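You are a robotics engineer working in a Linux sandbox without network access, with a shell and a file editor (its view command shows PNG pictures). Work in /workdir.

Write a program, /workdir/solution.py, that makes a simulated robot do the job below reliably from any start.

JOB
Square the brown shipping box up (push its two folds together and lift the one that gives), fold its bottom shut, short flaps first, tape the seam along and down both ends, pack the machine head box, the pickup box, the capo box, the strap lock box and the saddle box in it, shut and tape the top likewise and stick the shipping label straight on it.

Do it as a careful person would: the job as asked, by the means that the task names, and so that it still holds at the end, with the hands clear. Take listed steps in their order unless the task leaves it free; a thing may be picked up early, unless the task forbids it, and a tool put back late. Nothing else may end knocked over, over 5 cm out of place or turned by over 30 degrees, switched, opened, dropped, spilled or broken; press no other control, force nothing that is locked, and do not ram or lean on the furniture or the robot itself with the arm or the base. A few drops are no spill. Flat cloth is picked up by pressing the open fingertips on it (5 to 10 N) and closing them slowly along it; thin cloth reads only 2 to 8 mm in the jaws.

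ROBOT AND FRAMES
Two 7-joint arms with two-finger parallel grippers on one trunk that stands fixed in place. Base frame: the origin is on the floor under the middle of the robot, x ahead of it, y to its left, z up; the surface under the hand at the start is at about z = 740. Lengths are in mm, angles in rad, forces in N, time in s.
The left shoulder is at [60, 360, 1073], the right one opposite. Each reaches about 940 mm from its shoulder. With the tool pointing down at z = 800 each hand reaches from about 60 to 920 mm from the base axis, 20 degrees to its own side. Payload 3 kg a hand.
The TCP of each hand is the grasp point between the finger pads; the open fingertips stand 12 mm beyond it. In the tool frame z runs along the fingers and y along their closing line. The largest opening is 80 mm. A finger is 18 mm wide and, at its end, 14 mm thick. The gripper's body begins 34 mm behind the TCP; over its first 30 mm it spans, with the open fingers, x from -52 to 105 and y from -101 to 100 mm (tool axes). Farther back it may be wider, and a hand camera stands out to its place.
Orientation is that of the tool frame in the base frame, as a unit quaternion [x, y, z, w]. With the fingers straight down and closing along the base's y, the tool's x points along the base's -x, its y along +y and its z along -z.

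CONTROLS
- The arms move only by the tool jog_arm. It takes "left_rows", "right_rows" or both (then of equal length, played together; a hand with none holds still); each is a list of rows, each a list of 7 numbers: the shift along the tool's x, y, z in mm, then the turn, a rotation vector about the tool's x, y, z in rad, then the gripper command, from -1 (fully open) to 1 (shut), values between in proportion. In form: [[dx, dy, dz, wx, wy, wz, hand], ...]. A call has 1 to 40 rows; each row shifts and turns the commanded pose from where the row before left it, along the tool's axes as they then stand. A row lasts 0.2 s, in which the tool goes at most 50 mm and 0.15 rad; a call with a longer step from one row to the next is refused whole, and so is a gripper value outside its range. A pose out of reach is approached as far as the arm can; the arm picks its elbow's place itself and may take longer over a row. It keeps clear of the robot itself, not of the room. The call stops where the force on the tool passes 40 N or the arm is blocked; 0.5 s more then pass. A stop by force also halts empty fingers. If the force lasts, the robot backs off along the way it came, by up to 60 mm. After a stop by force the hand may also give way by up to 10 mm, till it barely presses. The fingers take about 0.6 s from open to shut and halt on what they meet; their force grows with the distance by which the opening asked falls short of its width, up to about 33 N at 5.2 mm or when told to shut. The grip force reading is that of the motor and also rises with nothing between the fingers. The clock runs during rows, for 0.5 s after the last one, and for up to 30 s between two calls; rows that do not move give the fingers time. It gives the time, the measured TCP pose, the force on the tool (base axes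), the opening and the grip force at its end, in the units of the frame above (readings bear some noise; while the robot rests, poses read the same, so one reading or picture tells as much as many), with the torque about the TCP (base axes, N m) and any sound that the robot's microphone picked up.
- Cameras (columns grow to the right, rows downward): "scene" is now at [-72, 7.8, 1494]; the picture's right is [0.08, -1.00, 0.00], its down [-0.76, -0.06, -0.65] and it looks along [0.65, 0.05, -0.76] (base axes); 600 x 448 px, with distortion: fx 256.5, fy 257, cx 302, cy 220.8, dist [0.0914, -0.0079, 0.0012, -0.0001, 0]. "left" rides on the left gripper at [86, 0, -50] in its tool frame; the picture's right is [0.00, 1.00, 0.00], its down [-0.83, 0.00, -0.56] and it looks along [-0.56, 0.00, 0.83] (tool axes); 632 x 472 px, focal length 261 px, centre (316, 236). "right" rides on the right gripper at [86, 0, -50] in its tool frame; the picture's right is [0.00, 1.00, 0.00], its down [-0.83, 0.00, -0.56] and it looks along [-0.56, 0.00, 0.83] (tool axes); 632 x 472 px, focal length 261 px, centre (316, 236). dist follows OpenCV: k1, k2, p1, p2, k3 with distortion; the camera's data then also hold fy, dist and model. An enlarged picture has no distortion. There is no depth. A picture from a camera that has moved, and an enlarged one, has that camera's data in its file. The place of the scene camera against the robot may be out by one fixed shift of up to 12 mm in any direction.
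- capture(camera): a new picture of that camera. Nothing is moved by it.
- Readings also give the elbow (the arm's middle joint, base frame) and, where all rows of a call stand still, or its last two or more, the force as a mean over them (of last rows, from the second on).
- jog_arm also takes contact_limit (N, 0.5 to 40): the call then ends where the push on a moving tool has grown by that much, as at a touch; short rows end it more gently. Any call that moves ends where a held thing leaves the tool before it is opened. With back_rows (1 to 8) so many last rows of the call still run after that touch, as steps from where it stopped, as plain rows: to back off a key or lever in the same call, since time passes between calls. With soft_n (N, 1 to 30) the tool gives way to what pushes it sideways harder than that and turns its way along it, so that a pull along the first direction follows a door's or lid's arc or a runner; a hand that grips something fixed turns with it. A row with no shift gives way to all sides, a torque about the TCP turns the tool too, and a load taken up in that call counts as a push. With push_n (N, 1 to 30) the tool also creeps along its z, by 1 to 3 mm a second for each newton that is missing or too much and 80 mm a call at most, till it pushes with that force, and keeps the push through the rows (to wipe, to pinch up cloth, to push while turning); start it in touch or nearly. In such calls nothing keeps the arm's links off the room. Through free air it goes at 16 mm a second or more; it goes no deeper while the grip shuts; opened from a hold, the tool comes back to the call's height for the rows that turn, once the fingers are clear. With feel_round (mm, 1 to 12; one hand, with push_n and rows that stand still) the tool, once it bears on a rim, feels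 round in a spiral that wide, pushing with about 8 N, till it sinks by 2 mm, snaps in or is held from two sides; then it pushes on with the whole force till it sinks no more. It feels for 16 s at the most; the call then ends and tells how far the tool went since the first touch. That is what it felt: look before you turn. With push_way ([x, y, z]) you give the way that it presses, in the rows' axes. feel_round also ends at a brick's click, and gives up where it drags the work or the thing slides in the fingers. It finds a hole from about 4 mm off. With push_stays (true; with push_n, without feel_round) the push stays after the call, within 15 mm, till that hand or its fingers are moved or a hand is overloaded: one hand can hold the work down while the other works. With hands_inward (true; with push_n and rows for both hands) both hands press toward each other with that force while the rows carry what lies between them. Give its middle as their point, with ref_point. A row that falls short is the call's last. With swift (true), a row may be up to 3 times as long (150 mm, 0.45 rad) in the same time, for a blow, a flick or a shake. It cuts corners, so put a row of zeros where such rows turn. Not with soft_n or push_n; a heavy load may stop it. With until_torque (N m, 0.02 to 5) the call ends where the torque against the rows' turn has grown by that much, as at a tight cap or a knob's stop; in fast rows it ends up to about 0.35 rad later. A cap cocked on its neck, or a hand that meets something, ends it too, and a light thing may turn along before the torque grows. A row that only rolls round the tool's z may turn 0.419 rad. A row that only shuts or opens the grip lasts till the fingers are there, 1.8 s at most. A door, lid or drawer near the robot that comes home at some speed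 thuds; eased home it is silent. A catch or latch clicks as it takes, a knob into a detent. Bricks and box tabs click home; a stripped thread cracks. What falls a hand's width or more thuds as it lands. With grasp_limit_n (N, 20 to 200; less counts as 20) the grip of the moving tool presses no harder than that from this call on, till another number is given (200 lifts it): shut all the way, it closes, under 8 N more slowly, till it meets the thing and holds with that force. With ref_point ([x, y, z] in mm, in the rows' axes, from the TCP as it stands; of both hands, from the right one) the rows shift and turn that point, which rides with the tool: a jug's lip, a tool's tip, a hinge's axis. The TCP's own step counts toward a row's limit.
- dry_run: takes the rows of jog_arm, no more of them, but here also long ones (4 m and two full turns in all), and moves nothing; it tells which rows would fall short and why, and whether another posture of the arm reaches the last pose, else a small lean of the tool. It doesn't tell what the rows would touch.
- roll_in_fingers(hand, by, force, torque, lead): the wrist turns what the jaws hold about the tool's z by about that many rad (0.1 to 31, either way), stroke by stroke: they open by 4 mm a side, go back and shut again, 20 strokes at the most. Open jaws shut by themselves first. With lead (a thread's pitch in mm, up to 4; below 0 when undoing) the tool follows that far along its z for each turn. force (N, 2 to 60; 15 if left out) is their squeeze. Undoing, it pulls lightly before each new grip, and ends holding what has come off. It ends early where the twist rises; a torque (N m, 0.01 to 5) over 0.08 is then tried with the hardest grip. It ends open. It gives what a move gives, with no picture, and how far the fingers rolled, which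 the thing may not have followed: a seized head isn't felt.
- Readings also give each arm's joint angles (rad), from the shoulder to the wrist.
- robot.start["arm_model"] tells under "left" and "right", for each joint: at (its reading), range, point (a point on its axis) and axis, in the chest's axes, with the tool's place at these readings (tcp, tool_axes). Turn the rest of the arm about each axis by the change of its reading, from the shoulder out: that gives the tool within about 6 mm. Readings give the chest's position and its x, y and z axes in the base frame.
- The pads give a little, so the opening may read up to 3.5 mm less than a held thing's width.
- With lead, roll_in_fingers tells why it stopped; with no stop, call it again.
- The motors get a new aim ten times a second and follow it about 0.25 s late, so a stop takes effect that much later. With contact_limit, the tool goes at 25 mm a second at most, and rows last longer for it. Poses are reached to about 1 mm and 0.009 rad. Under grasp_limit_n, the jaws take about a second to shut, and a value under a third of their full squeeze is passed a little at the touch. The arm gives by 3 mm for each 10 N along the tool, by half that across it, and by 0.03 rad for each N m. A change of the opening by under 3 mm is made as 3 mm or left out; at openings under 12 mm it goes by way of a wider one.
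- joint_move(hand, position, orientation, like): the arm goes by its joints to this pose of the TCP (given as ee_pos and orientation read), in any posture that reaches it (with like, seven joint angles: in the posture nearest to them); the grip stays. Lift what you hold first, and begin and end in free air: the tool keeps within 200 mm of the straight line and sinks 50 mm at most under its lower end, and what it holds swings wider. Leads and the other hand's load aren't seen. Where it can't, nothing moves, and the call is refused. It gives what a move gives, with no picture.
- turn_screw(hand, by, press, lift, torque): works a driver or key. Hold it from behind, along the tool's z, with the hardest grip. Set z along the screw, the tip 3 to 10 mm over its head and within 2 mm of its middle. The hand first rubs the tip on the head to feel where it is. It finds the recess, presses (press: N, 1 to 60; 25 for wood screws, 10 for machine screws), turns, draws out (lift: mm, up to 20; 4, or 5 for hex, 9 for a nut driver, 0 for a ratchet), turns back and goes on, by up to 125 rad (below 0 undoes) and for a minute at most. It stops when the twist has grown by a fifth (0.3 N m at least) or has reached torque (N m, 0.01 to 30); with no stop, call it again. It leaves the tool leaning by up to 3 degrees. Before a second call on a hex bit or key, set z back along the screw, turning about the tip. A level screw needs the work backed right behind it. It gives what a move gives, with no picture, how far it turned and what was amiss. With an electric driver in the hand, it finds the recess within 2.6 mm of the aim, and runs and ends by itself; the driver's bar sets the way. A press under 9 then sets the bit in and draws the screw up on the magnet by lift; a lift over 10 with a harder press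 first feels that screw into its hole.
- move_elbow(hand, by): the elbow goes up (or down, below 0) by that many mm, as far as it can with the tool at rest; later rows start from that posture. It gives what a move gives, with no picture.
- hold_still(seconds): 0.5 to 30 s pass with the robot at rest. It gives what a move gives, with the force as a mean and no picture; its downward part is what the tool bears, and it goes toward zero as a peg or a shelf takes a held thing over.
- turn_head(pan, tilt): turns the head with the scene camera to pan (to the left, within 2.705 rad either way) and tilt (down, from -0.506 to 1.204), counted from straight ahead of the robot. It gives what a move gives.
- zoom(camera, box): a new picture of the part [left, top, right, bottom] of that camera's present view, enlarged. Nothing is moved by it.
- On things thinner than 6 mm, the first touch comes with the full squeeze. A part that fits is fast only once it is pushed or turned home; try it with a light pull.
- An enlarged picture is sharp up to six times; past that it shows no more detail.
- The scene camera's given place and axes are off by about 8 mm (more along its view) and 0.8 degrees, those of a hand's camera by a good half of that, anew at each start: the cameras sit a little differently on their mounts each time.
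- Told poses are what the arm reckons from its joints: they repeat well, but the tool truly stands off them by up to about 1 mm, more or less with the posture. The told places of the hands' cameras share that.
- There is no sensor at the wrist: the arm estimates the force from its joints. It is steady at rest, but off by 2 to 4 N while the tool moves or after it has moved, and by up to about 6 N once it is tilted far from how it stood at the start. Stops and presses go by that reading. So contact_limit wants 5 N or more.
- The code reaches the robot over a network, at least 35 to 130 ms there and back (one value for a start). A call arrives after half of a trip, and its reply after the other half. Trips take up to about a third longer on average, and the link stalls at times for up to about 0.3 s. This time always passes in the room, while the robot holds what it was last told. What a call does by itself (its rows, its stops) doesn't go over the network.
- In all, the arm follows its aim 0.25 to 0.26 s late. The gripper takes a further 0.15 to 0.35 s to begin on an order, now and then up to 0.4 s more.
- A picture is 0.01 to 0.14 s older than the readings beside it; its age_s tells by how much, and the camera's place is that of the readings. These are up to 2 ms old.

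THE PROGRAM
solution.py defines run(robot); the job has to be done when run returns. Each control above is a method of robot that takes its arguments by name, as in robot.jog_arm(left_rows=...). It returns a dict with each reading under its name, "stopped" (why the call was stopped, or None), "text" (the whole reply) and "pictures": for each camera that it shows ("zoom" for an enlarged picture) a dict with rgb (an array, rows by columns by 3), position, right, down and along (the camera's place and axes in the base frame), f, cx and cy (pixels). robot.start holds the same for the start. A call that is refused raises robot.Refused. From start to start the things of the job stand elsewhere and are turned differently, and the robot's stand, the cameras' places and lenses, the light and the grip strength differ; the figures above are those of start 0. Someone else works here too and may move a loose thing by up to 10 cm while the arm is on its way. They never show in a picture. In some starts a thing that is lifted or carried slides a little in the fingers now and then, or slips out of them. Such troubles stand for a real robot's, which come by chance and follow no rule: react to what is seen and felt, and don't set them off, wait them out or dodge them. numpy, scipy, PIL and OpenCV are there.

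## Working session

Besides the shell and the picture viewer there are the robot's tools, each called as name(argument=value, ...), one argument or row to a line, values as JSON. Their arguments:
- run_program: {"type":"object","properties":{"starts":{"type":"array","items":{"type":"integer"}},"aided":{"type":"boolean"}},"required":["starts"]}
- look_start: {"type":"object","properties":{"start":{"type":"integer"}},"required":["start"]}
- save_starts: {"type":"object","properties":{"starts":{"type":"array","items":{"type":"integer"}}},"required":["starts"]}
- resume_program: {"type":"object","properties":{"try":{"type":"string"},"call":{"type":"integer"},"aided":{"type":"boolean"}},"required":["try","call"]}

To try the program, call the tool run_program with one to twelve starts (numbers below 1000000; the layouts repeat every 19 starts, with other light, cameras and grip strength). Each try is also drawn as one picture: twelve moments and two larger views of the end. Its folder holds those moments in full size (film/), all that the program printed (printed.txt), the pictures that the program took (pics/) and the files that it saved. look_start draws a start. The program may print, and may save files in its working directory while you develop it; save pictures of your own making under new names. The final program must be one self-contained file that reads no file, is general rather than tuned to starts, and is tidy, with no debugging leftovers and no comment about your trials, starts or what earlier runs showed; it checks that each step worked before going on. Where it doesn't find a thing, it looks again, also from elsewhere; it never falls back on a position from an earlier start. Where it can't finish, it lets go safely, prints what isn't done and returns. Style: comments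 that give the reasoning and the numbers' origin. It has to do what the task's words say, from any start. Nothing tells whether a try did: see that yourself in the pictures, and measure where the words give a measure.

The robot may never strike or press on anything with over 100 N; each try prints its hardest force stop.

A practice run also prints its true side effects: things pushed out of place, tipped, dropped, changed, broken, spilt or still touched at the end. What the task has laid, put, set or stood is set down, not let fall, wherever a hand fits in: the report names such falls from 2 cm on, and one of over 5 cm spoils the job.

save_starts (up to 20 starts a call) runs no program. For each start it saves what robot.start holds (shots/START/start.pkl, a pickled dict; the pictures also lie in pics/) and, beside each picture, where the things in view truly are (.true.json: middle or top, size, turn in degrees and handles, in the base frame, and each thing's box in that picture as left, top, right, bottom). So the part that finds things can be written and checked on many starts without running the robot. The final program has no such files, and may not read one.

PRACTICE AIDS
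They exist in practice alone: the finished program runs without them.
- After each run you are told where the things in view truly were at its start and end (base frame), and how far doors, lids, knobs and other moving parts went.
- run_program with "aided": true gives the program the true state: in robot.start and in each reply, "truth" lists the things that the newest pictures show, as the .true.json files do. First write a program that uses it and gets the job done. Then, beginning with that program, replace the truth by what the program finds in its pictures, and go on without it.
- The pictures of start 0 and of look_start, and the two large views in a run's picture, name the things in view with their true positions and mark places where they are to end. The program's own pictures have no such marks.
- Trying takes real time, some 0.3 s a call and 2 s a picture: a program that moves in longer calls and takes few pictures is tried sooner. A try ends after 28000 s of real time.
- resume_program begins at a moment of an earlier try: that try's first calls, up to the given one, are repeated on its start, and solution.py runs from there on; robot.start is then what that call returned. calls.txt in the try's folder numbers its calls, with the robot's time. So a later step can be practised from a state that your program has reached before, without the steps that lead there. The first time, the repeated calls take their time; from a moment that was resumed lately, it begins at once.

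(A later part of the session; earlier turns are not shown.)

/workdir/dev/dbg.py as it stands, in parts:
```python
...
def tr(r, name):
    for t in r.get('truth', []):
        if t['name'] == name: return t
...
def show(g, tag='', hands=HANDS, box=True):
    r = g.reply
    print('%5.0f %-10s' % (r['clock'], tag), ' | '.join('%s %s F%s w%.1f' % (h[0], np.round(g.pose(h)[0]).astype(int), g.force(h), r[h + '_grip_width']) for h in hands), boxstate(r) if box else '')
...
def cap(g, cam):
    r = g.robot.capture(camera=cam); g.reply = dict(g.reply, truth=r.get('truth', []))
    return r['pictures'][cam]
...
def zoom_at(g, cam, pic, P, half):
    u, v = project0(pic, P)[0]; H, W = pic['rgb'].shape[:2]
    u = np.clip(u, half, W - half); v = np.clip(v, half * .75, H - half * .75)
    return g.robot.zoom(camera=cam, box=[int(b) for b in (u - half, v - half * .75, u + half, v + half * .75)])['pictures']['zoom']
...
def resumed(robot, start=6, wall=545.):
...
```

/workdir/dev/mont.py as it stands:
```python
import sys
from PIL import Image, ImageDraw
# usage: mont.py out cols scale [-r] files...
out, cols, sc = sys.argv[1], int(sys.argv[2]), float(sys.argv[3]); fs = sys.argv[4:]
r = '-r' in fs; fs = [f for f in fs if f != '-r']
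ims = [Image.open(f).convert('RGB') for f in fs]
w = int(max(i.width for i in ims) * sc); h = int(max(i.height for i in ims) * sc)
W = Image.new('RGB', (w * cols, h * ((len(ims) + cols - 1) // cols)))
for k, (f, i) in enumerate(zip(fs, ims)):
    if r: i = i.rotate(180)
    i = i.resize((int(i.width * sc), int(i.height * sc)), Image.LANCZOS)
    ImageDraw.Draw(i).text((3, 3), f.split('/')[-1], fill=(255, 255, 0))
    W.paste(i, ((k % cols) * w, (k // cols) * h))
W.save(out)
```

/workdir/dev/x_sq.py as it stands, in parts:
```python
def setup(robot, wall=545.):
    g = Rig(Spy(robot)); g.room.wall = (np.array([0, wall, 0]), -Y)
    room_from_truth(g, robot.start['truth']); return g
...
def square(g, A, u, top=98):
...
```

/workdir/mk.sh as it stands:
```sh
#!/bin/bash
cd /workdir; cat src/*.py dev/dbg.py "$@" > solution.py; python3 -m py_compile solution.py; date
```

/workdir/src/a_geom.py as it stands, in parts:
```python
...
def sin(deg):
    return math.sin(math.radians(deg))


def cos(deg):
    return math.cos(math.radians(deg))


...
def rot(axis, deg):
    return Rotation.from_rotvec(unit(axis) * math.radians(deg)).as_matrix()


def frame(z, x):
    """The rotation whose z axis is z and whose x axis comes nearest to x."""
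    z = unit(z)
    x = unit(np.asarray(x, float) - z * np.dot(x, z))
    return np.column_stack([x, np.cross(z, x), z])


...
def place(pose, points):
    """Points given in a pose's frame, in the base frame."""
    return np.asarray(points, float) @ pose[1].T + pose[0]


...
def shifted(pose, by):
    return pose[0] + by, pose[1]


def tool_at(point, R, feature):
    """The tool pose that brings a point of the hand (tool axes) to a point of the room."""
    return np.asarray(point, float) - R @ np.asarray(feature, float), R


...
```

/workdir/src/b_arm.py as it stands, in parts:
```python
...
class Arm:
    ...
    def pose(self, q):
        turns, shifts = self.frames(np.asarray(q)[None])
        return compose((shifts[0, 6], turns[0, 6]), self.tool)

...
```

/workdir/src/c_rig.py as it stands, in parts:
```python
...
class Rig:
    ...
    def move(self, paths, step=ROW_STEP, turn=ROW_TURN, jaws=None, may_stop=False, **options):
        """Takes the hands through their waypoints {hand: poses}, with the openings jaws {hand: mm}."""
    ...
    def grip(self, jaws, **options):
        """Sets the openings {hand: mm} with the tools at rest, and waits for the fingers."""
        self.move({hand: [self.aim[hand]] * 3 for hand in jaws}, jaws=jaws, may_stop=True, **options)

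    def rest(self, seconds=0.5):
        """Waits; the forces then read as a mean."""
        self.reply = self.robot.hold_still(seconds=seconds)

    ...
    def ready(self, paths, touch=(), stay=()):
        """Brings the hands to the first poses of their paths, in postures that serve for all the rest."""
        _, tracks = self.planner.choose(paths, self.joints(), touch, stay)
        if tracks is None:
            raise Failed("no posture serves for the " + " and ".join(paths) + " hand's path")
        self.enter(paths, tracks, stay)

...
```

resume_program(
  try="011_start6",
  call=21,
  aided=true,
)

```text
start 6: the program ran to its end; ended at 75 s after 65 calls; force stops 0; side effects: post carton left is still touched; post carton left top is still touched; post gun is still touched; picture: runs/012_start6/film.png
truly, at the start (base frame, mm): brown shipping box middle [535.0, 171.0, 742.0], turned -90.0 degrees; machine head box middle [726.0, 376.0, 759.0], turned -90.0 degrees; brown shipping box inside top [490.0, 171.0, 829.0], turned -90.0 degrees; pickup box middle [411.0, 440.0, 758.0], turned -83.0 degrees; capo box middle [594.0, 447.0, 754.0], turned -87.0 degrees; strap lock box middle [798.0, 248.0, 755.0], turned -62.0 degrees; saddle box middle [821.0, 36.0, 752.0], turned -68.0 degrees; shipping label middle [680.0, -380.0, 815.0], turned -90.0 degrees; brown shipping box back wall middle [535.0, -1.0, 752.0], turned to 178.0 degrees (shut 90.0, open 0.0); red tape gun middle [548.0, -216.0, 769.0], turned 2.0 degrees; brown shipping box back bottom flap middle [441.0, -1.0, 752.0], turned to 0.0 degrees (shut 90.0, open 0.0); brown shipping box back top flap middle [629.0, -1.0, 752.0], turned to 0.0 degrees (shut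 90.0, open 0.0); brown shipping box left bottom flap middle [445.0, 200.0, 749.0], turned to 0.0 degrees (shut 90.0, open 0.0); brown shipping box front bottom flap middle [441.0, 171.0, 742.0], turned to 0.0 degrees (shut 90.0, open 0.0); brown shipping box left wall middle [535.0, 200.0, 749.0], turned to 2.0 degrees (shut 90.0, open 0.0); brown shipping box front top flap middle [629.0, 171.0, 742.0], turned to 0.0 degrees (shut 90.0, open 0.0)
truly, at the end (base frame, mm): brown shipping box middle [536.0, 171.0, 742.0], turned -90.0 degrees; machine head box middle [726.0, 376.0, 759.0], turned -90.0 degrees; brown shipping box inside top [491.0, 172.0, 829.0], turned -90.0 degrees; pickup box middle [411.0, 440.0, 758.0], turned -83.0 degrees; capo box middle [594.0, 447.0, 754.0], turned -87.0 degrees; strap lock box middle [798.0, 248.0, 755.0], turned -62.0 degrees; saddle box middle [821.0, 36.0, 752.0], turned -68.0 degrees; shipping label middle [680.0, -380.0, 815.0], turned -90.0 degrees; brown shipping box left wall middle [536.0, 201.0, 749.0], turned to 2.0 degrees (shut 90.0, open 0.0); red tape gun middle [598.0, -20.0, 854.0], turned -180.0 degrees; brown shipping box front top flap middle [630.0, 171.0, 742.0], turned to 0.1 degrees (shut 90.0, open 0.0); brown shipping box left top flap middle [626.0, 200.0, 748.0], turned to 0.1 degrees (shut 90.0, open 0.0); brown shipping box front bottom flap middle [441.0, 172.0, 742.0], turned to 0.0 degrees (shut 90.0, open 0.0); brown shipping box left bottom flap middle [445.0, 201.0, 749.0], turned to 0.0 degrees (shut 90.0, open 0.0); brown shipping box back top flap middle [629.0, -1.0, 751.0], turned to 0.4 degrees (shut 90.0, open 0.0); brown shipping box back wall middle [535.0, 0.0, 752.0], turned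 to 178.0 degrees (shut 90.0, open 0.0)
truly, parts that move: brown shipping box back wall turns from 90 (shut) to 0 (open) degrees: 178 at the start, 178 to 178 on the way, 178 at the end; brown shipping box back bottom flap turns from 90 (shut) to 0 (open) degrees: 0 at the start, 0 to 0 on the way, 0 at the end; brown shipping box back top flap turns from 90 (shut) to 0 (open) degrees: 0 at the start, 0 to 0.5 on the way, 0.4 at the end; brown shipping box left bottom flap turns from 90 (shut) to 0 (open) degrees: 0 at the start, 0 to 0 on the way, 0 at the end; brown shipping box front bottom flap turns from 90 (shut) to 0 (open) degrees: 0 at the start, 0 to 0 on the way, 0 at the end; brown shipping box left wall turns from 90 (shut) to 0 (open) degrees: 2 at the start, 2 to 2 on the way, 2 at the end; brown shipping box front top flap turns from 90 (shut) to 0 (open) degrees: 0 at the start, 0 to 0.1 on the way, 0.1 at the end; brown shipping box right wall turns from 90 (shut) to 0 (open) degrees: 2 at the start, 2 to 2 on the way, 2 at the end
1 
     T [-12.  26.  29.] roller [640.  -20.6 766.1]
   43 h -3       r [673 -16 954] F[ 2.  -0.9  4.7] w22.1 
     T [-20.  36.  29.] roller [640.3 -20.3 765.9]
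   45 h -6       r [674 -16 954] F[ 1.6 -1.  10.6] w22.1 
     T [-32.  55.  24.] roller [640.6 -20.1 765.8]
     [('red tape gun', [691.0, -19.0, 906.0]), ('brown shipping box back wall', [535.0, -1.0, 752.0])]
   48 x 625      r [660 -16 954] F[ 1.6 -0.9  9.8] w22.1 
     T [-15.  47.  -5.] roller [626.5 -20.3 766. ]
   50 x 600      r [635 -16 955] F[ 2.1 -1.8 13.5] w22.1 
     T [-37.  37.  13.] roller [601.2 -20.5 766.3]
     [('red tape gun', [652.0, -20.0, 907.0]), ('brown shipping box back wall', [535.0, -1.0, 752.0])]
   52 x 560      r [595 -15 955] F[ 2.3 -1.2 13.2] w22.1 
     T [-25.  47.   9.] roller [561.3 -19.5 766.4]
   55 x 520      r [554 -16 955] F[ 2.4 -2.3 14.1] w22.1 
     T [-19.  58.  12.] roller [520.6 -20.4 766.3]
     [('red tape gun', [571.0, -19.0, 907.0]), ('brown shipping box back wall', [535.0, -1.0, 752.0])]
   58 nu 15      r [600 -16 937] F[-0.8 -1.3  3.7] w22.1 
     T [-11.  82.  -5.] roller [517.9 -19.8 764.8]
   60 nu 30      r [643 -16 909] F[-0.5 -1.1  0.7] w22.1 
     T [-6. 59.  0.] roller [518.3 -20.6 764. ]
   62 nu 38      r [662 -16 891] F[ 0.8 -0.7  1.4] w22.1 
     T [-21.  53.   0.] roller [518.3 -20.2 764. ]
     [('red tape gun', [645.0, -20.0, 843.0]), ('brown shipping box back wall', [535.0, -1.0, 752.0])]
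   65 520 15 45  r [676 -16 890] F[-0.3 -1.8 -2.9] w22.1 
     T [-22.  -4.  -9.] roller [520.  -18.8 780. ]
     [('red tape gun', [655.0, -20.0, 845.0]), ('brown shipping box back wall', [535.0, -1.0, 752.0])]
   67 520 30 55  r [694 -16 877] F[-0.6 -1.1 -1.8] w22.1 
     T [-14.  -2.  -7.] roller [520.  -20.5 796.4]
     [('red tape gun', [664.0, -20.0, 836.0]), ('brown shipping box back wall', [535.0, -1.0, 752.0])]
   69 510 45 65  r [696 -15 865] F[ 1.4 -1.2  7.1] w21.8 
     T [-33.  15.  -8.] roller [510.5 -19.9 816.5]
     [('red tape gun', [659.0, -19.0, 830.0]), ('brown shipping box back wall', [535.0, -1.0, 752.0])]
   72 490 60 75  r [684 -15 853] F[ 6.6  0.  17.2] w21.8 
     T [-9. 75. 19.] roller [492.9 -19.  839.4]
     [('red tape gun', [641.0, -19.0, 825.0]), ('brown shipping box back wall', [535.0, -1.0, 752.0])]
   75 450 100 75 r [640 -16 883] F[-0.7 -1.6 -3.1] w22.1 
     T [ -2. -24. -17.] roller [449.8 -20.  864.9]
     [('red tape gun', [598.0, -20.0, 854.0]), ('brown shipping box back wall', [535.0, 0.0, 752.0])]
```

```bash
cd /workdir && head -30 runs/012_start6/printed.txt; python3 dev/mont.py /tmp/a.png 4 0.7 $(ls runs/012_start6/pics/*zoom.png | tail -11)
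```

```text
['stopped', 'text', 'clock', 'left_ee_pos', 'left_orientation', 'left_contact_force', 'left_torque', 'left_grip_width', 'left_finger_force', 'left_joint angles', 'left_elbow', 'right_ee_pos', 'right_orientation', 'right_contact_force', 'right_torque', 'right_grip_width', 'right_finger_force', 'right_joint angles', 'right_elbow', 'chest position', 'chest axes', 'head pan, tilt', 'taken', 'truth', 'pictures', 'arm_model']
   26 ready      l [ 397  384 1040] F[-0.7  0.   0.8] w79.9 | r [ 674  -16 1014] F[ 0.2 -1.2 -3. ] w22.1 
   34 hold       l [561 140 768] F[-1.  -0.5 13.8] w60.1 | r [ 673  -16 1014] F[-0.4  0.  -2.3] w22.1 
   35 above      r [ 673  -16 1014] F[-0.4  0.  -2.3] w22.1 
     T [-15.  21. -11.] roller [640.3 -19.7 826. ]
     [('red tape gun', [691.0, -19.0, 967.0]), ('brown shipping box back wall', [535.0, -1.0, 752.0])]
   38 h 10       r [673 -16 964] F[ 0.1 -1.5 -2.7] w22.1 
     T [-12.  23.   7.] roller [639.6 -20.2 775.9]
   40 h 3        r [673 -16 957] F[ 1.6 -0.8 -2.4] w22.1 
     T [-15.  27.  15.] roller [640.2 -20.4 768.7]
   42 h 0        r [673 -16 955] F[ 1.4 -1.1 -2.2] w22.1 
     T [-12.  26.  29.] roller [640.  -20.6 766.1]
   43 h -3       r [673 -16 954] F[ 2.  -0.9  4.7] w22.1 
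     T [-20.  36.  29.] roller [640.3 -20.3 765.9]
   45 h -6       r [674 -16 954] F[ 1.6 -1.  10.6] w22.1 
     T [-32.  55.  24.] roller [640.6 -20.1 765.8]
     [('red tape gun', [691.0, -19.0, 906.0]), ('brown shipping box back wall', [535.0, -1.0, 752.0])]
   48 x 625      r [660 -16 954] F[ 1.6 -0.9  9.8] w22.1 
     T [-15.  47.  -5.] roller [626.5 -20.3 766. ]
   50 x 600      r [635 -16 955] F[ 2.1 -1.8 13.5] w22.1 
     T [-37.  37.  13.] roller [601.2 -20.5 766.3]
     [('red tape gun', [652.0, -20.0, 907.0]), ('brown shipping box back wall', [535.0, -1.0, 752.0])]
   52 x 560      r [595 -15 955] F[ 2.3 -1.2 13.2] w22.1 
     T [-25.  47.   9.] roller [561.3 -19.5 766.4]
   55 x 520      r [554 -16 955] F[ 2.4 -2.3 14.1] w22.1 
     T [-19.  58.  12.] roller [520.6 -20.4 766.3]
     [('red tape gun', [571.0, -19.0, 907.0]), ('brown shipping box back wall', [535.0, -1.0, 752.0])]
   58 nu 15      r [600 -16 937] F[-0.8 -1.3  3.7] w22.1 
     T [-11.  82.  -5.] roller [517.9 -19.8 764.8]
   60 nu 30      r [643 -16 909] F[-0.5 -1.1  0.7] w22.1 
```

View /tmp/a.png

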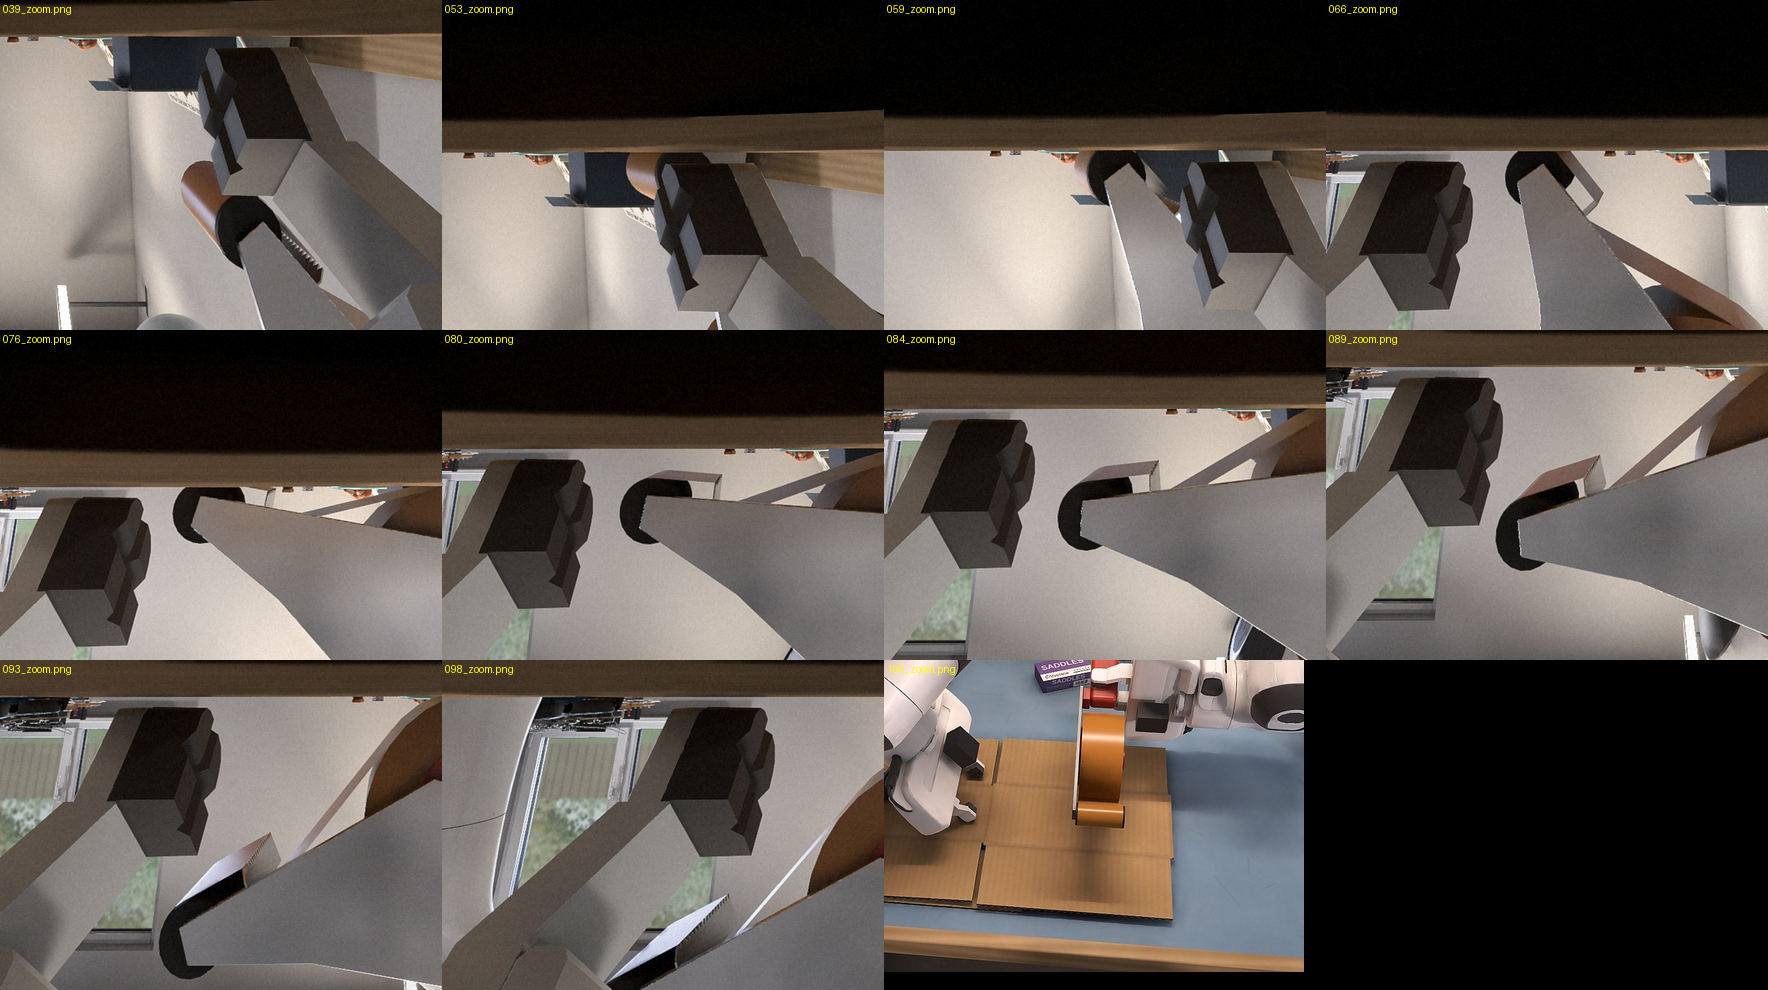

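```bash
cd /workdir && cat > dev/e7.py <<'EOF'
def run(robot):
    g = resumed(robot); del g.room.things['red tape gun']
    ROLLER = np.array([-188.5, -33, -4])
    g.planner.arms['right'].load = [(-188, -33, -4, 30), (-83, 26, -4, 60), (-140, -10, -4, 35), (50, 0, -4, 20), (95, 0, -4, 20)]
    t, n = -X, -Z
    def gun(x, y, h, nu):
        gx = cos(nu) * n + sin(nu) * t; gy = -cos(nu) * t + sin(nu) * n
        return tool_at([x, y, 754 + 12 + h], np.column_stack([-gx, gy, np.cross(-gx, gy)]), ROLLER)
    path = [gun(640, -60, 60, 35), gun(640, -60, 0, 35), gun(520, 200, 0, 0)]
    g.ready({'right': path})
    sc = cap(g, 'scene')
    def st(tag, pic=False):
        g.rest(); show(g, tag, ['right'], False); print('     T', np.round(np.array(g.reply['right_torque']) * 100), 'roller', place(g.pose('right'), ROLLER))
        if pic: zoom_at(g, 'scene', sc, place(g.pose('right'), ROLLER) + [30, 0, 0], 45)
    for y, nu, h0, x0, x1 in ((-60, 35, 0, 640, 540), (10, 43, 0, 660, 560), (180, 20, -2, 570, 440), (180, -30, -2, 570, 440), (70, 0, 0, 450, 600)):
        g.move({'right': [gun(x0, y, 60, nu), gun(x0, y, 5, nu)]})
        g.move({'right': [gun(x0, y, h0 - 7, nu)]}, step=4); g.rest(2); st('down %d' % nu)
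        g.move({'right': [gun(x1, y, h0 - 7, nu)]}, step=8); st('along')
        g.move({'right': [gun(x1, y, 50, nu)]}, step=8); st('up', True)
    p = cap(g, 'scene'); zoom_at(g, 'scene', p, [560, -20, 760], 60)
EOF
./mk.sh dev/e7.py
```

```text
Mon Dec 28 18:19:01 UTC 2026
```

resume_program(
  try="011_start6",
  call=21,
  aided=true,
)

```text
start 6: the program ran to its end; ended at 101 s after 51 calls; force stops 0; side effects: post gun is still touched; picture: runs/013_start6/film.png
truly, at the start (base frame, mm): brown shipping box middle [535.0, 171.0, 742.0], turned -90.0 degrees; machine head box middle [726.0, 376.0, 759.0], turned -90.0 degrees; brown shipping box inside top [490.0, 171.0, 829.0], turned -90.0 degrees; pickup box middle [411.0, 440.0, 758.0], turned -83.0 degrees; capo box middle [594.0, 447.0, 754.0], turned -87.0 degrees; strap lock box middle [798.0, 248.0, 755.0], turned -62.0 degrees; saddle box middle [821.0, 36.0, 752.0], turned -68.0 degrees; shipping label middle [680.0, -380.0, 815.0], turned -90.0 degrees; brown shipping box back wall middle [535.0, -1.0, 752.0], turned to 178.0 degrees (shut 90.0, open 0.0); red tape gun middle [548.0, -216.0, 769.0], turned 2.0 degrees; brown shipping box back bottom flap middle [441.0, -1.0, 752.0], turned to 0.0 degrees (shut 90.0, open 0.0); brown shipping box back top flap middle [629.0, -1.0, 752.0], turned to 0.0 degrees (shut 90.0, open 0.0); brown shipping box left bottom flap middle [445.0, 200.0, 749.0], turned to 0.0 degrees (shut 90.0, open 0.0); brown shipping box front bottom flap middle [441.0, 171.0, 742.0], turned to 0.0 degrees (shut 90.0, open 0.0); brown shipping box left wall middle [535.0, 200.0, 749.0], turned to 2.0 degrees (shut 90.0, open 0.0); brown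 shipping box front top flap middle [629.0, 171.0, 742.0], turned to 0.0 degrees (shut 90.0, open 0.0)
truly, at the end (base frame, mm): brown shipping box middle [535.0, 171.0, 742.0], turned -90.0 degrees; machine head box middle [726.0, 376.0, 759.0], turned -90.0 degrees; brown shipping box inside top [490.0, 171.0, 829.0], turned -90.0 degrees; pickup box middle [411.0, 440.0, 758.0], turned -83.0 degrees; capo box middle [594.0, 447.0, 754.0], turned -87.0 degrees; strap lock box middle [798.0, 248.0, 755.0], turned -62.0 degrees; saddle box middle [826.0, 37.0, 752.0], turned -69.0 degrees; shipping label middle [680.0, -380.0, 815.0], turned -90.0 degrees; red tape gun middle [651.0, 70.0, 957.0], turned -46.0 degrees; brown shipping box back top flap middle [629.0, -1.0, 751.0], turned to 0.4 degrees (shut 90.0, open 0.0); brown shipping box front top flap middle [629.0, 171.0, 742.0], turned to 0.0 degrees (shut 90.0, open 0.0); brown shipping box back wall middle [535.0, -1.0, 752.0], turned to 178.0 degrees (shut 90.0, open 0.0); brown shipping box left top flap middle [625.0, 200.0, 749.0], turned to -0.0 degrees (shut 90.0, open 0.0); brown shipping box left wall middle [535.0, 200.0, 749.0], turned to 2.0 degrees (shut 90.0, open 0.0); brown shipping box back bottom flap middle [441.0, -1.0, 751.0], turned to 0.4 degrees (shut 90.0, open 0.0); brown shipping box right bottom flap middle [445.0, -30.0, 745.0], turned to -0.1 degrees (shut 90.0, open 0.0)
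truly, parts that move: brown shipping box back wall turns from 90 (shut) to 0 (open) degrees: 178 at the start, 178 to 178 on the way, 178 at the end; brown shipping box back bottom flap turns from 90 (shut) to 0 (open) degrees: 0 at the start, 0 to 0.5 on the way, 0.4 at the end; brown shipping box back top flap turns from 90 (shut) to 0 (open) degrees: 0 at the start, 0 to 0.5 on the way, 0.4 at the end; brown shipping box left bottom flap turns from 90 (shut) to 0 (open) degrees: 0 at the start, 0 to 0.4 on the way, 0.3 at the end; brown shipping box front bottom flap turns from 90 (shut) to 0 (open) degrees: 0 at the start, 0 to 0 on the way, 0 at the end; brown shipping box left wall turns from 90 (shut) to 0 (open) degrees: 2 at the start, 2 to 2 on the way, 2 at the end; brown shipping box front top flap turns from 90 (shut) to 0 (open) degrees: 0 at the start, 0 to 0 on the way, 0 at the end; brown shipping box right wall turns from 90 (shut) to 0 (open) degrees: 2 at the start, 2 to 2 on the way, 2 at the end
   posture off by 0.12
   32 down 35    r [775 -56 895] F[ 1.1 -1.2  0.5] w21.8 
     T [ 0. 56. 16.] roller [637.8 -60.3 761.8]
   37 along      r [675 -56 895] F[ 1.  -1.7  2. ] w21.8 
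     T [16. 74.  2.] roller [537.4 -59.9 761.8]
   40 up         r [675 -56 951] F[ 0.1 -0.5 -3.6] w22.1 
     T [  6.  -1. -15.] roller [540.1 -60.  815.3]
   47 down 43    r [813  15 889] F[-4.9 -4.5 20.7] w22.1 
     T [ 7. 91. 17.] roller [659.3  11.9 775.3]
   51 along      r [714  15 883] F[ 3.3 -2.2 16.2] w22.1 
     T [22. 78.  5.] roller [561.   12.2 768.5]
   54 up         r [713  14 931] F[ 0.3 -1.6 -3.8] w22.1 
     T [ 4. -5. -9.] roller [560.3   9.7 816. ]
   61 down 20    r [666 184 927] F[-0.1 -1.1  5.3] w22.1 
     T [-21.  77.  -1.] roller [567.8 180.5 762.6]
   66 along      r [536 184 926] F[1.1 0.5 3.7] w22.1 
     T [ 7. 72. 14.] roller [437.9 180.8 762.2]
   70 up         r [536 184 982] F[ 0.9 -1.6 -3.5] w22.1 
     T [-9.  5. -1.] roller [440.6 180.5 815.8]
   77 down -30   r [505 185 942] F[-1.4 -1.5  7. ] w21.8 
     T [-15. -21.   5.] roller [573.6 180.9 763.6]
   82 along      r [377 185 941] F[ 1.5 -1.1  6.1] w22.1 
     T [ -4. -40.  -4.] roller [446.8 180.9 763.1]
   85 up         r [375 184 996] F[ 0.4 -1.8 -3.5] w22.1 
     T [  1.  21. -13.] roller [440.4 179.6 816.1]
   92 down 0     r [485  75 954] F[ 1.3 -1.6  9.9] w22.1 
     T [-33.  31.   9.] roller [452.1  71.1 765.6]
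   98 along      r [633  76 952] F[-1.1 -0.6  7.3] w22.4 
     T [-24.  67. -12.] roller [598.   72.4 764.4]
  101 up         r [ 634   74 1004] F[ 0.4 -1.6 -3.8] w22.1 
     T [ -6.   9. -17.] roller [601.   69.7 816. ]
```

```bash
cd /workdir && python3 dev/mont.py /tmp/a.png 3 0.8 $(ls runs/013_start6/pics/*zoom.png | tail -6)
```

```text
(no output)
```

View /tmp/a.png

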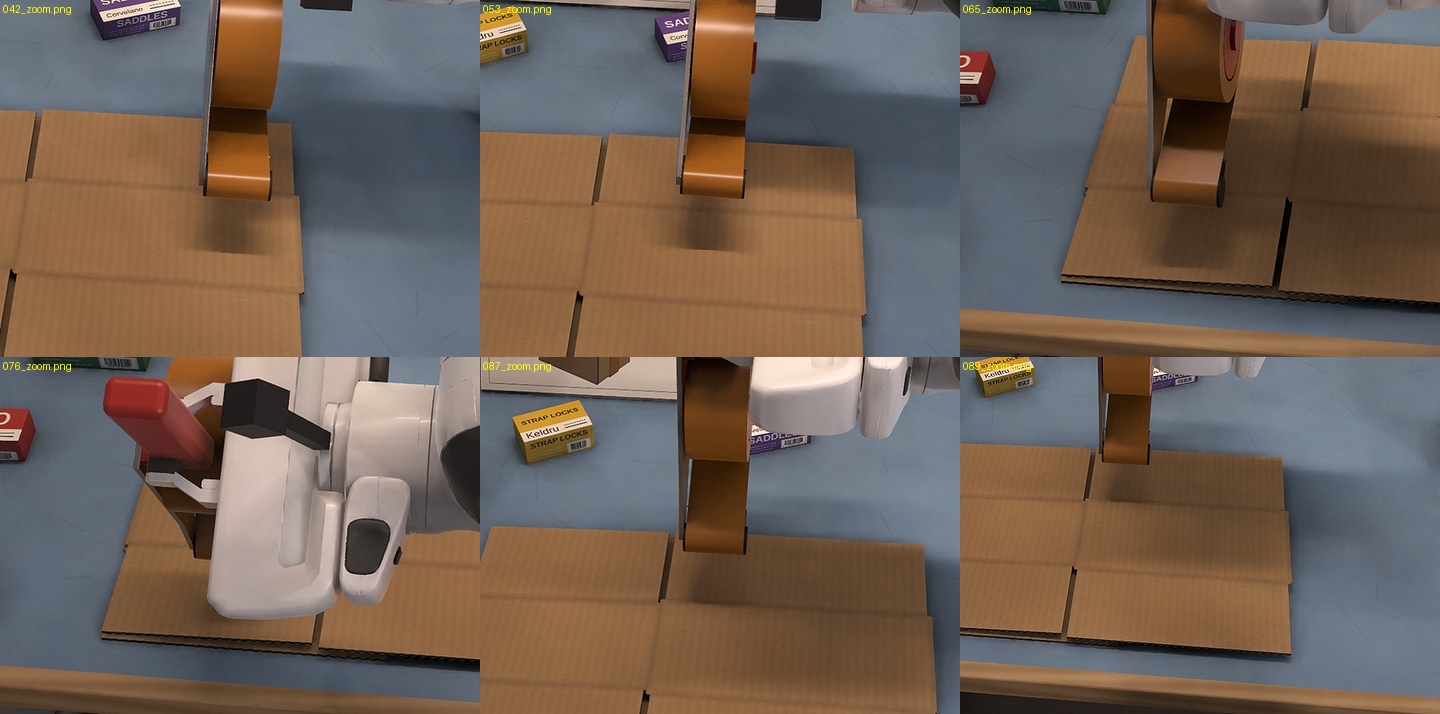

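```bash
cd /workdir
cat > dev/e4.py <<'EOF'
def run(robot):
    g = setup(robot); cap(g, 'scene')
    square(g, np.array([535, 286, 743.6]), -Y, top=101)
    cap(g, 'scene'); f = tr(g.reply, 'brown shipping box back bottom flap'); th = tr(g.reply, 'brown shipping box left wall')['now']
    H = np.array(f['pivot'], float); print(H, th)
    g.room.things['carton'] = ((np.array([535, H[1] + 60, 790]), np.eye(3)), np.array([137, 180, 50]))
    p0 = 20
    def at(Hh, a, back=0):   # a: pitch of the flap
        R = rot(Y, a) @ frame(X, -Y)
        return Hh - (66 + back) * R[:, 2], R
    H2 = np.array([590, -30, 740 + 86 + 101 + 0.5])
    grasp = at(H - 12 * Z, p0)
    path = [shifted(grasp, -50 * X + 60 * Z), shifted(grasp, -50 * X), grasp]
    hb = H[2] - 740
    for a in (20, 30, 45, 60, 75, 90):
        h = 187 * sin(a) + hb * cos(a) + 10
        Hh = H + (H2 - H) * (a - 20) / 70; Hh[2] = 740 + h
        path.append(at(Hh, a))
    path.append(at(H2, 90))
    g.ready({'right': path}, touch=['carton'])
    g.move({'right': path[1:3]}, jaws={'right': 60}); g.grip({'right': 0}); cap(g, 'scene'); show(g, 'gripped')
    for p in path[3:-1]: g.move({'right': [p]}, step=20, turn=0.08); show(g, 'turned', ['right'])
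    g.move({'right': path[-1:]}, step=5); cap(g, 'scene'); show(g, 'stood')
    for t in g.reply['truth']:
        if 'brown' in t['name'] and 'pivot' in t and 'top' not in t['name']: print(t['name'], t['pivot'], t['axis'])
    g.room.things['carton'] = ((np.array([510, 10, 877]), np.eye(3)), np.array([90, 180, 137]))
    # left short flap, when square: hinge along x at
    Hs = H2 + np.array([-1.8 - 86, 115, -3.6])
    def push(a, r, lam, out=0):
        d = cos(a) * Z - sin(a) * Y; n = cos(a) * Y + sin(a) * Z
        R = frame(-sin(lam) * Y - cos(lam) * Z, Z)
        edge = 9 if R[:, 0] @ n < 0 else -9
        return tool_at(Hs + r * d + (3.6 + out) * n, R, [edge, 0, 12])
    pre = [push(0, 45, 70, 170), push(0, 45, 70, 0)]
    fold = {a: push(a, min(45, 32 / max(sin(a), .01)), 70) for a in range(0, 106, 5)}
    g.ready({'left': pre + list(fold.values())}, touch=['carton'])
    g.move({'left': pre[1:]}, step=10, jaws={'left': 60}); show(g, 'at flap')
    a0 = 0
    for a1 in (20, 45, 70, 90, 105):
        g.move({'left': [fold[a] for a in range(a0, a1 + 1, 5)]}); g.rest(); show(g, 'fold %d' % a1)
        if a1 in (45, 90): cap(g, 'scene')
        if a1 in (45, 90, 105):
            g.move({'left': [fold[a] for a in range(a1, 9, -5)]}); g.rest(); show(g, 'back'); a0 = 10
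        else: a0 = a1
    g.move({'left': pre[:1]}); g.rest(5); cap(g, 'scene'); cap(g, 'left'); show(g, 'away')
EOF
./mk.sh dev/x_sq.py dev/e4.py
```

```text
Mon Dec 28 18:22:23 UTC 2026
```

run_program(
  starts=[6],
  aided=true,
)

```text
start 6: the program crashed; ended at 42 s after 22 calls; force stops 0; side effects: post carton back bottom is still touched; picture: runs/014_start6/film.png
truly, at the start (base frame, mm): brown shipping box middle [535.0, 171.0, 742.0], turned -90.0 degrees; machine head box middle [726.0, 376.0, 759.0], turned -90.0 degrees; brown shipping box inside top [490.0, 171.0, 829.0], turned -90.0 degrees; pickup box middle [411.0, 440.0, 758.0], turned -83.0 degrees; capo box middle [594.0, 447.0, 754.0], turned -87.0 degrees; strap lock box middle [798.0, 248.0, 755.0], turned -62.0 degrees; saddle box middle [821.0, 36.0, 752.0], turned -68.0 degrees; shipping label middle [680.0, -380.0, 815.0], turned -90.0 degrees; brown shipping box back wall middle [535.0, -1.0, 752.0], turned to 178.0 degrees (shut 90.0, open 0.0); red tape gun middle [548.0, -216.0, 769.0], turned 2.0 degrees; brown shipping box back bottom flap middle [441.0, -1.0, 752.0], turned to 0.0 degrees (shut 90.0, open 0.0); brown shipping box back top flap middle [629.0, -1.0, 752.0], turned to 0.0 degrees (shut 90.0, open 0.0); brown shipping box left bottom flap middle [445.0, 200.0, 749.0], turned to 0.0 degrees (shut 90.0, open 0.0); brown shipping box front bottom flap middle [441.0, 171.0, 742.0], turned to 0.0 degrees (shut 90.0, open 0.0); brown shipping box left wall middle [535.0, 200.0, 749.0], turned to 2.0 degrees (shut 90.0, open 0.0); brown shipping box front top flap middle [629.0, 171.0, 742.0], turned to 0.0 degrees (shut 90.0, open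 0.0)
truly, at the end (base frame, mm): brown shipping box middle [488.0, 110.0, 878.0], turned -90.0 degrees; machine head box middle [726.0, 376.0, 759.0], turned -90.0 degrees; brown shipping box inside top [576.0, 111.0, 922.0], turned -90.0 degrees; pickup box middle [411.0, 440.0, 758.0], turned -83.0 degrees; capo box middle [594.0, 447.0, 754.0], turned -87.0 degrees; strap lock box middle [798.0, 248.0, 755.0], turned -62.0 degrees; saddle box middle [821.0, 36.0, 752.0], turned -68.0 degrees; shipping label middle [680.0, -380.0, 815.0], turned -90.0 degrees; brown shipping box back bottom flap middle [591.0, -30.0, 973.0], turned to 0.6 degrees (shut 90.0, open 0.0); brown shipping box right bottom flap middle [538.0, -75.0, 970.0], turned to -0.0 degrees (shut 90.0, open 0.0); brown shipping box back wall middle [590.0, -30.0, 878.0], turned to 144.9 degrees (shut 90.0, open 0.0); brown shipping box right wall middle [537.0, -76.0, 879.0], turned to 35.1 degrees (shut 90.0, open 0.0); brown shipping box left wall middle [541.0, 156.0, 877.0], turned to 35.1 degrees (shut 90.0, open 0.0); brown shipping box left top flap middle [541.0, 156.0, 787.0], turned to -1.1 degrees (shut 90.0, open 0.0); brown shipping box left bottom flap middle [542.0, 157.0, 968.0], turned to 0.0 degrees (shut 90.0, open 0.0); brown shipping box front bottom flap middle [489.0, 111.0, 973.0], turned to 0.0 degrees (shut 90.0, open 0.0)
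truly, parts that move: brown shipping box back wall turns from 90 (shut) to 0 (open) degrees: 178 at the start, 82.5 to 178 on the way, 144.9 at the end; brown shipping box back bottom flap turns from 90 (shut) to 0 (open) degrees: 0 at the start, -8.5 to 0.6 on the way, 0.6 at the end; brown shipping box back top flap turns from 90 (shut) to 0 (open) degrees: 0 at the start, -0.2 to 0 on the way, -0.2 at the end; brown shipping box left bottom flap turns from 90 (shut) to 0 (open) degrees: 0 at the start, 0 to 0 on the way, 0 at the end; brown shipping box front bottom flap turns from 90 (shut) to 0 (open) degrees: 0 at the start, 0 to 0 on the way, 0 at the end; brown shipping box left wall turns from 90 (shut) to 0 (open) degrees: 2 at the start, 2 to 97.5 on the way, 35.1 at the end; brown shipping box front top flap turns from 90 (shut) to 0 (open) degrees: 0 at the start, 0 to 2.2 on the way, 1.5 at the end; brown shipping box left top flap turns from 90 (shut) to 0 (open) degrees: 0 at the start, -1.1 to 0 on the way, -1.1 at the end
   18 squared    l [535 297 755] F[0.7 6.  0.9] w39.9 | r [536  28 927] F[-0.3 -4.2  6.6] w10.2 BOX [536.0, 125.0, 742.0] y-90.0 t0 lw:97.5
   22 released   l [535 296 874] F[ 0.8 -0.2 -0.3] w39.9 | r [ 534 -122  911] F[ 0.7 -0.5 -0.1] w10.2 BOX [534.0, 162.0, 742.0] y-90.0 t0 lw:29.5
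[484.  13. 830.] 29.5
   posture off by 0.39
   32 gripped    l [535 296 874] F[ 0.7 -0.3 -0.4] w39.9 | r [422  13 841] F[ 0.  -0.5 -3.6] w3.3 BOX [528.0, 178.0, 764.0] y-91.0 t11 bbf:-8.5 lw:14.7
   34 turned     r [422  13 921] F[ 0.8  0.6 -4.3] w3.3 BOX [501.0, 148.0, 780.0] y-91.0 t17 bbf:-2.6 lw:37.6
   35 turned     r [442   7 954] F[ 0.2 -0.1 -4. ] w3.3 BOX [496.0, 143.0, 801.0] y-91.0 t27 bbf:-2.9 lw:37.7
   36 turned     r [475  -2 992] F[-0.1 -0.7 -2.4] w3.3 BOX [488.0, 133.0, 831.0] y-91.0 t42 bbf:-2.8 lw:37.5
   38 turned     r [ 512  -12 1014] F[ 1.1 -0.7 -2.7] w3.3 BOX [484.0, 125.0, 856.0] y-91.0 t57 bbf:-2.6 lw:36.8
   39 turned     r [ 550  -21 1017] F[-0.4 -0.3 -0.9] w3.3 BOX [487.0, 118.0, 872.0] y-90.0 t72 bbf:-2.8 lw:34.9
   41 turned     r [ 590  -30 1003] F[-0.2 -0.2 -0.1] w3.3 BOX [492.0, 110.0, 880.0] y-90.0 t88 lw:34.4
   42 stood      l [535 296 874] F[ 0.1 -0.8 -0.4] w39.9 | r [591 -30 994] F[ 1.2 -1.5  4.4] w3.3 BOX [488.0, 110.0, 878.0] y-90.0 t91 lw:35.1 rw:35.1
brown shipping box back bottom flap [591.0, -30.0, 929.0] [0.0, -1.0, 0.01]
brown shipping box right bottom flap [538.0, -76.0, 926.0] [-0.57, 0.82, 0.0]
brown shipping box back wall [588.0, -145.0, 879.0] [0.01, 0.01, 1.0]
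brown shipping box right wall [489.0, -5.0, 879.0] [0.01, 0.01, 1.0]
brown shipping box left wall [589.0, 85.0, 877.0] [0.01, 0.01, 1.0]
brown shipping box left bottom flap [541.0, 156.0, 924.0] [0.57, -0.82, 0.0]
brown shipping box front bottom flap [488.0, 111.0, 929.0] [0.0, 1.0, -0.01]
Traceback (most recent call last):
  File "solution.py", line 602, in run
    g.ready({'left': pre + list(fold.values())}, touch=['carton'])
    ~~~~~~~^^^^^^^^^^^^^^^^^^^^^^^^^^^^^^^^^^^^^^^^^^^^^^^^^^^^^^^
  File "solution.py", line 442, in ready
    raise Failed("no posture serves for the " + " and ".join(paths) + " hand's path")
<run_path>.Failed: no posture serves for the left hand's path
```

```bash
cd /workdir && cat > dev/e8.py <<'EOF'
def run(robot):
    g = resumed(robot); cap(g, 'scene'); g.jaws['right'] = 0
    H2 = np.array([590, -30, 740 + 86 + 101 + 0.5]); g.aim['right'] = (H2 + 66 * Z, rot(Y, 90) @ frame(X, -Y))
    g.room.things['carton'] = ((np.array([540, 40, 877]), np.eye(3)), np.array([55, 190, 137]))
    Hs = H2 + np.array([-1.8 - 86, 115, -3.6])
    def push(a, r, lam, out=0):
        d = cos(a) * Z - sin(a) * Y; n = cos(a) * Y + sin(a) * Z
        R = frame(-sin(lam) * Y - cos(lam) * Z, Z)
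        edge = 9 if R[:, 0] @ n < 0 else -9
        return tool_at(Hs + r * d + (3.6 + out) * n, R, [edge, 0, 12])
    for lam in (70, 60, 50):
        pre = [shifted(push(0, 50, lam, 120), 100 * Z), push(0, 50, lam, 120), push(0, 50, lam, 0)]
        fold = {a: push(a, min(50, 36 / max(sin(a), .01)), lam) for a in range(0, 106, 5)}
        try: g.ready({'left': pre + list(fold.values())}, touch=['carton']); break
        except Failed as e: print(lam, e)
    g.move({'left': pre[1:2]}, jaws={'left': 60}); show(g, 'near', ['left'])
    for out in (60, 30, 0): g.move({'left': [push(0, 50, lam, out)]}, step=10); show(g, 'at flap')
    a0 = 0
    for a1 in (20, 45, 70, 90, 105):
        g.move({'left': [fold[a] for a in range(a0, a1 + 1, 5)]}); g.rest(); show(g, 'fold %d' % a1)
        if a1 in (45, 90): cap(g, 'scene')
        if a1 in (45, 90, 105):
            g.move({'left': [fold[a] for a in range(a1, 9, -5)]}); g.rest(); show(g, 'back'); a0 = 10
        else: a0 = a1
    g.move({'left': pre[1:2]}); g.rest(5); cap(g, 'scene'); cap(g, 'left'); show(g, 'away')
EOF
./mk.sh dev/e8.py
```

```text
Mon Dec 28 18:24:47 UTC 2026
```

resume_program(
  try="014_start6",
  call=22,
  aided=true,
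)

```text
start 6: the program ran to its end; ended at 91 s after 27 calls; force stops 0; side effects: post carton back bottom is still touched; post carton right bottom is still touched; post carton front bottom is still touched; picture: runs/015_start6/film.png
truly, at the start (base frame, mm): brown shipping box middle [535.0, 171.0, 742.0], turned -90.0 degrees; machine head box middle [726.0, 376.0, 759.0], turned -90.0 degrees; brown shipping box inside top [490.0, 171.0, 829.0], turned -90.0 degrees; pickup box middle [411.0, 440.0, 758.0], turned -83.0 degrees; capo box middle [594.0, 447.0, 754.0], turned -87.0 degrees; strap lock box middle [798.0, 248.0, 755.0], turned -62.0 degrees; saddle box middle [821.0, 36.0, 752.0], turned -68.0 degrees; shipping label middle [680.0, -380.0, 815.0], turned -90.0 degrees; brown shipping box back wall middle [535.0, -1.0, 752.0], turned to 178.0 degrees (shut 90.0, open 0.0); red tape gun middle [548.0, -216.0, 769.0], turned 2.0 degrees; brown shipping box back bottom flap middle [441.0, -1.0, 752.0], turned to 0.0 degrees (shut 90.0, open 0.0); brown shipping box back top flap middle [629.0, -1.0, 752.0], turned to 0.0 degrees (shut 90.0, open 0.0); brown shipping box left bottom flap middle [445.0, 200.0, 749.0], turned to 0.0 degrees (shut 90.0, open 0.0); brown shipping box front bottom flap middle [441.0, 171.0, 742.0], turned to 0.0 degrees (shut 90.0, open 0.0); brown shipping box left wall middle [535.0, 200.0, 749.0], turned to 2.0 degrees (shut 90.0, open 0.0); brown shipping box front top flap middle [629.0, 171.0, 742.0], turned to 0.0 degrees (shut 90.0, open 0.0)
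truly, at the end (base frame, mm): brown shipping box middle [595.0, 143.0, 877.0], turned -94.0 degrees; machine head box middle [726.0, 376.0, 759.0], turned -90.0 degrees; brown shipping box inside top [681.0, 137.0, 925.0], turned -94.0 degrees; pickup box middle [411.0, 440.0, 758.0], turned -83.0 degrees; capo box middle [594.0, 447.0, 754.0], turned -87.0 degrees; strap lock box middle [798.0, 248.0, 755.0], turned -62.0 degrees; saddle box middle [821.0, 36.0, 752.0], turned -68.0 degrees; shipping label middle [680.0, -380.0, 815.0], turned -90.0 degrees; brown shipping box back bottom flap middle [591.0, -29.0, 972.0], turned to -1.5 degrees (shut 90.0, open 0.0); brown shipping box right bottom flap middle [573.0, -57.0, 967.0], turned to -9.8 degrees (shut 90.0, open 0.0); brown shipping box left bottom flap middle [604.0, 172.0, 968.0], turned to -3.3 degrees (shut 90.0, open 0.0); brown shipping box back wall middle [592.0, -29.0, 878.0], turned to 177.9 degrees (shut 90.0, open 0.0); brown shipping box right wall middle [583.0, -58.0, 878.0], turned to 2.1 degrees (shut 90.0, open 0.0); brown shipping box front bottom flap middle [595.0, 143.0, 972.0], turned to 3.8 degrees (shut 90.0, open 0.0); brown shipping box left wall middle [604.0, 171.0, 878.0], turned to 2.1 degrees (shut 90.0, open 0.0); brown shipping box right top flap middle [586.0, -58.0, 787.0], turned to -0.2 degrees (shut 90.0, open 0.0)
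truly, parts that move: brown shipping box back wall turns from 90 (shut) to 0 (open) degrees: 178 at the start, 82.5 to 178 on the way, 177.9 at the end; brown shipping box back bottom flap turns from 90 (shut) to 0 (open) degrees: 0 at the start, -8.5 to 0.6 on the way, -1.5 at the end; brown shipping box back top flap turns from 90 (shut) to 0 (open) degrees: 0 at the start, -0.2 to 0.5 on the way, 0.5 at the end; brown shipping box left bottom flap turns from 90 (shut) to 0 (open) degrees: 0 at the start, -4.5 to 0 on the way, -3.3 at the end; brown shipping box front bottom flap turns from 90 (shut) to 0 (open) degrees: 0 at the start, 0 to 5 on the way, 3.8 at the end; brown shipping box left wall turns from 90 (shut) to 0 (open) degrees: 2 at the start, 2 to 97.5 on the way, 2.1 at the end; brown shipping box front top flap turns from 90 (shut) to 0 (open) degrees: 0 at the start, 0 to 2.2 on the way, 1.5 at the end; brown shipping box left top flap turns from 90 (shut) to 0 (open) degrees: 0 at the start, -1.1 to 0 on the way, -1.1 at the end
70 no posture serves for the left hand's path
60 no posture serves for the left hand's path
50 no posture serves for the left hand's path
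   48 near       l [502 224 975] F[-2.8  1.6 -0.2] w60.1 BOX [589.0, 142.0, 878.0] y-94.0 t91 fbf:3.9 lbf:-3.4 lw:3.2 rbf:-10.6 rw:3.2
   49 at flap    l [502 164 975] F[-2.5  3.1  0.4] w60.1 | r [591 -30 993] F[ 3.1 -1.6 -0.1] w4.0 BOX [594.0, 141.0, 877.0] y-95.0 t90 fbf:3.9 lbf:-3.3 lw:2.8 rbf:-10.4 rw:2.8
   50 at flap    l [502 134 975] F[-3.3  3.7  1.1] w60.1 | r [591 -30 993] F[ 3.4 -1.8  0.2] w4.0 BOX [597.0, 141.0, 877.0] y-95.0 t90 fbf:4.1 lbf:-3.6 rbf:-11.4
   52 at flap    l [502 104 974] F[-2.8  4.8 -1.8] w60.1 | r [592 -31 994] F[ 4.4 -2.7  0.4] w4.3 BOX [599.0, 141.0, 878.0] y-96.0 t89 fbf:4.5 lbf:-4 rbf:-11.3
   54 fold 20    l [502  86 973] F[-3.6  5.8 -0.8] w60.1 | r [592 -31 994] F[ 5.  -3.1  0.5] w4.6 BOX [601.0, 140.0, 877.0] y-96.0 t89 fbf:4.5 lbf:-4 rbf:-11.4
   57 fold 45    l [501  56 976] F[-5.3  5.6 -1.6] w60.1 | r [592 -31 994] F[ 5.7 -2.9  0. ] w5.0 BOX [606.0, 140.0, 878.0] y-98.0 t89 fbf:4.6 lbf:-4.1 rbf:-11.6
   60 back       l [501  93 974] F[-3.8  0.  -0.2] w60.1 | r [591 -29 994] F[ 4.8  1.3 -1.2] w4.3 BOX [601.0, 142.0, 877.0] y-96.0 t89 fbf:5 lbf:-4.5 rbf:-10.9
   65 fold 70    l [501  53 956] F[-6.4  3.3  4. ] w60.1 | r [592 -31 994] F[ 7.5 -1.1 -0.3] w5.0 BOX [607.0, 140.0, 877.0] y-98.0 t89 fbf:4.5 lbf:-4 rbf:-11.7
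   67 fold 90    l [501  52 943] F[-6.6  3.   4.4] w60.1 | r [592 -31 994] F[ 7.1 -1.3 -0.4] w5.3 BOX [609.0, 140.0, 877.0] y-99.0 t89 fbf:4.3 lbf:-3.8 rbf:-12
   72 back       l [501  93 974] F[-4.   0.5 -0.2] w60.1 | r [591 -29 994] F[4.5 2.1 0.8] w4.3 BOX [601.0, 142.0, 877.0] y-96.0 t89 fbf:5 lbf:-4.4 rbf:-10.9
   78 fold 105   l [501  51 934] F[-5.   3.9  4.6] w60.1 | r [592 -31 994] F[ 6.4 -2.4 -0.5] w5.0 BOX [609.0, 140.0, 877.0] y-99.0 t89 fbf:4 lbf:-3.5 rbf:-12.2
   84 back       l [501  93 974] F[-3.7  0.4 -0.3] w60.1 | r [591 -29 994] F[ 5.1  1.7 -0.3] w4.6 BOX [602.0, 143.0, 877.0] y-96.0 t89 fbf:4.9 lbf:-4.4 rbf:-10.9
   90 away       l [502 223 975] F[-1.5  0.8 -0.2] w60.1 | r [590 -29 994] F[2.3 1.  1.5] w4.0 BOX [595.0, 143.0, 877.0] y-94.0 t88 fbf:3.8 lbf:-3.3 rbf:-9.8
```

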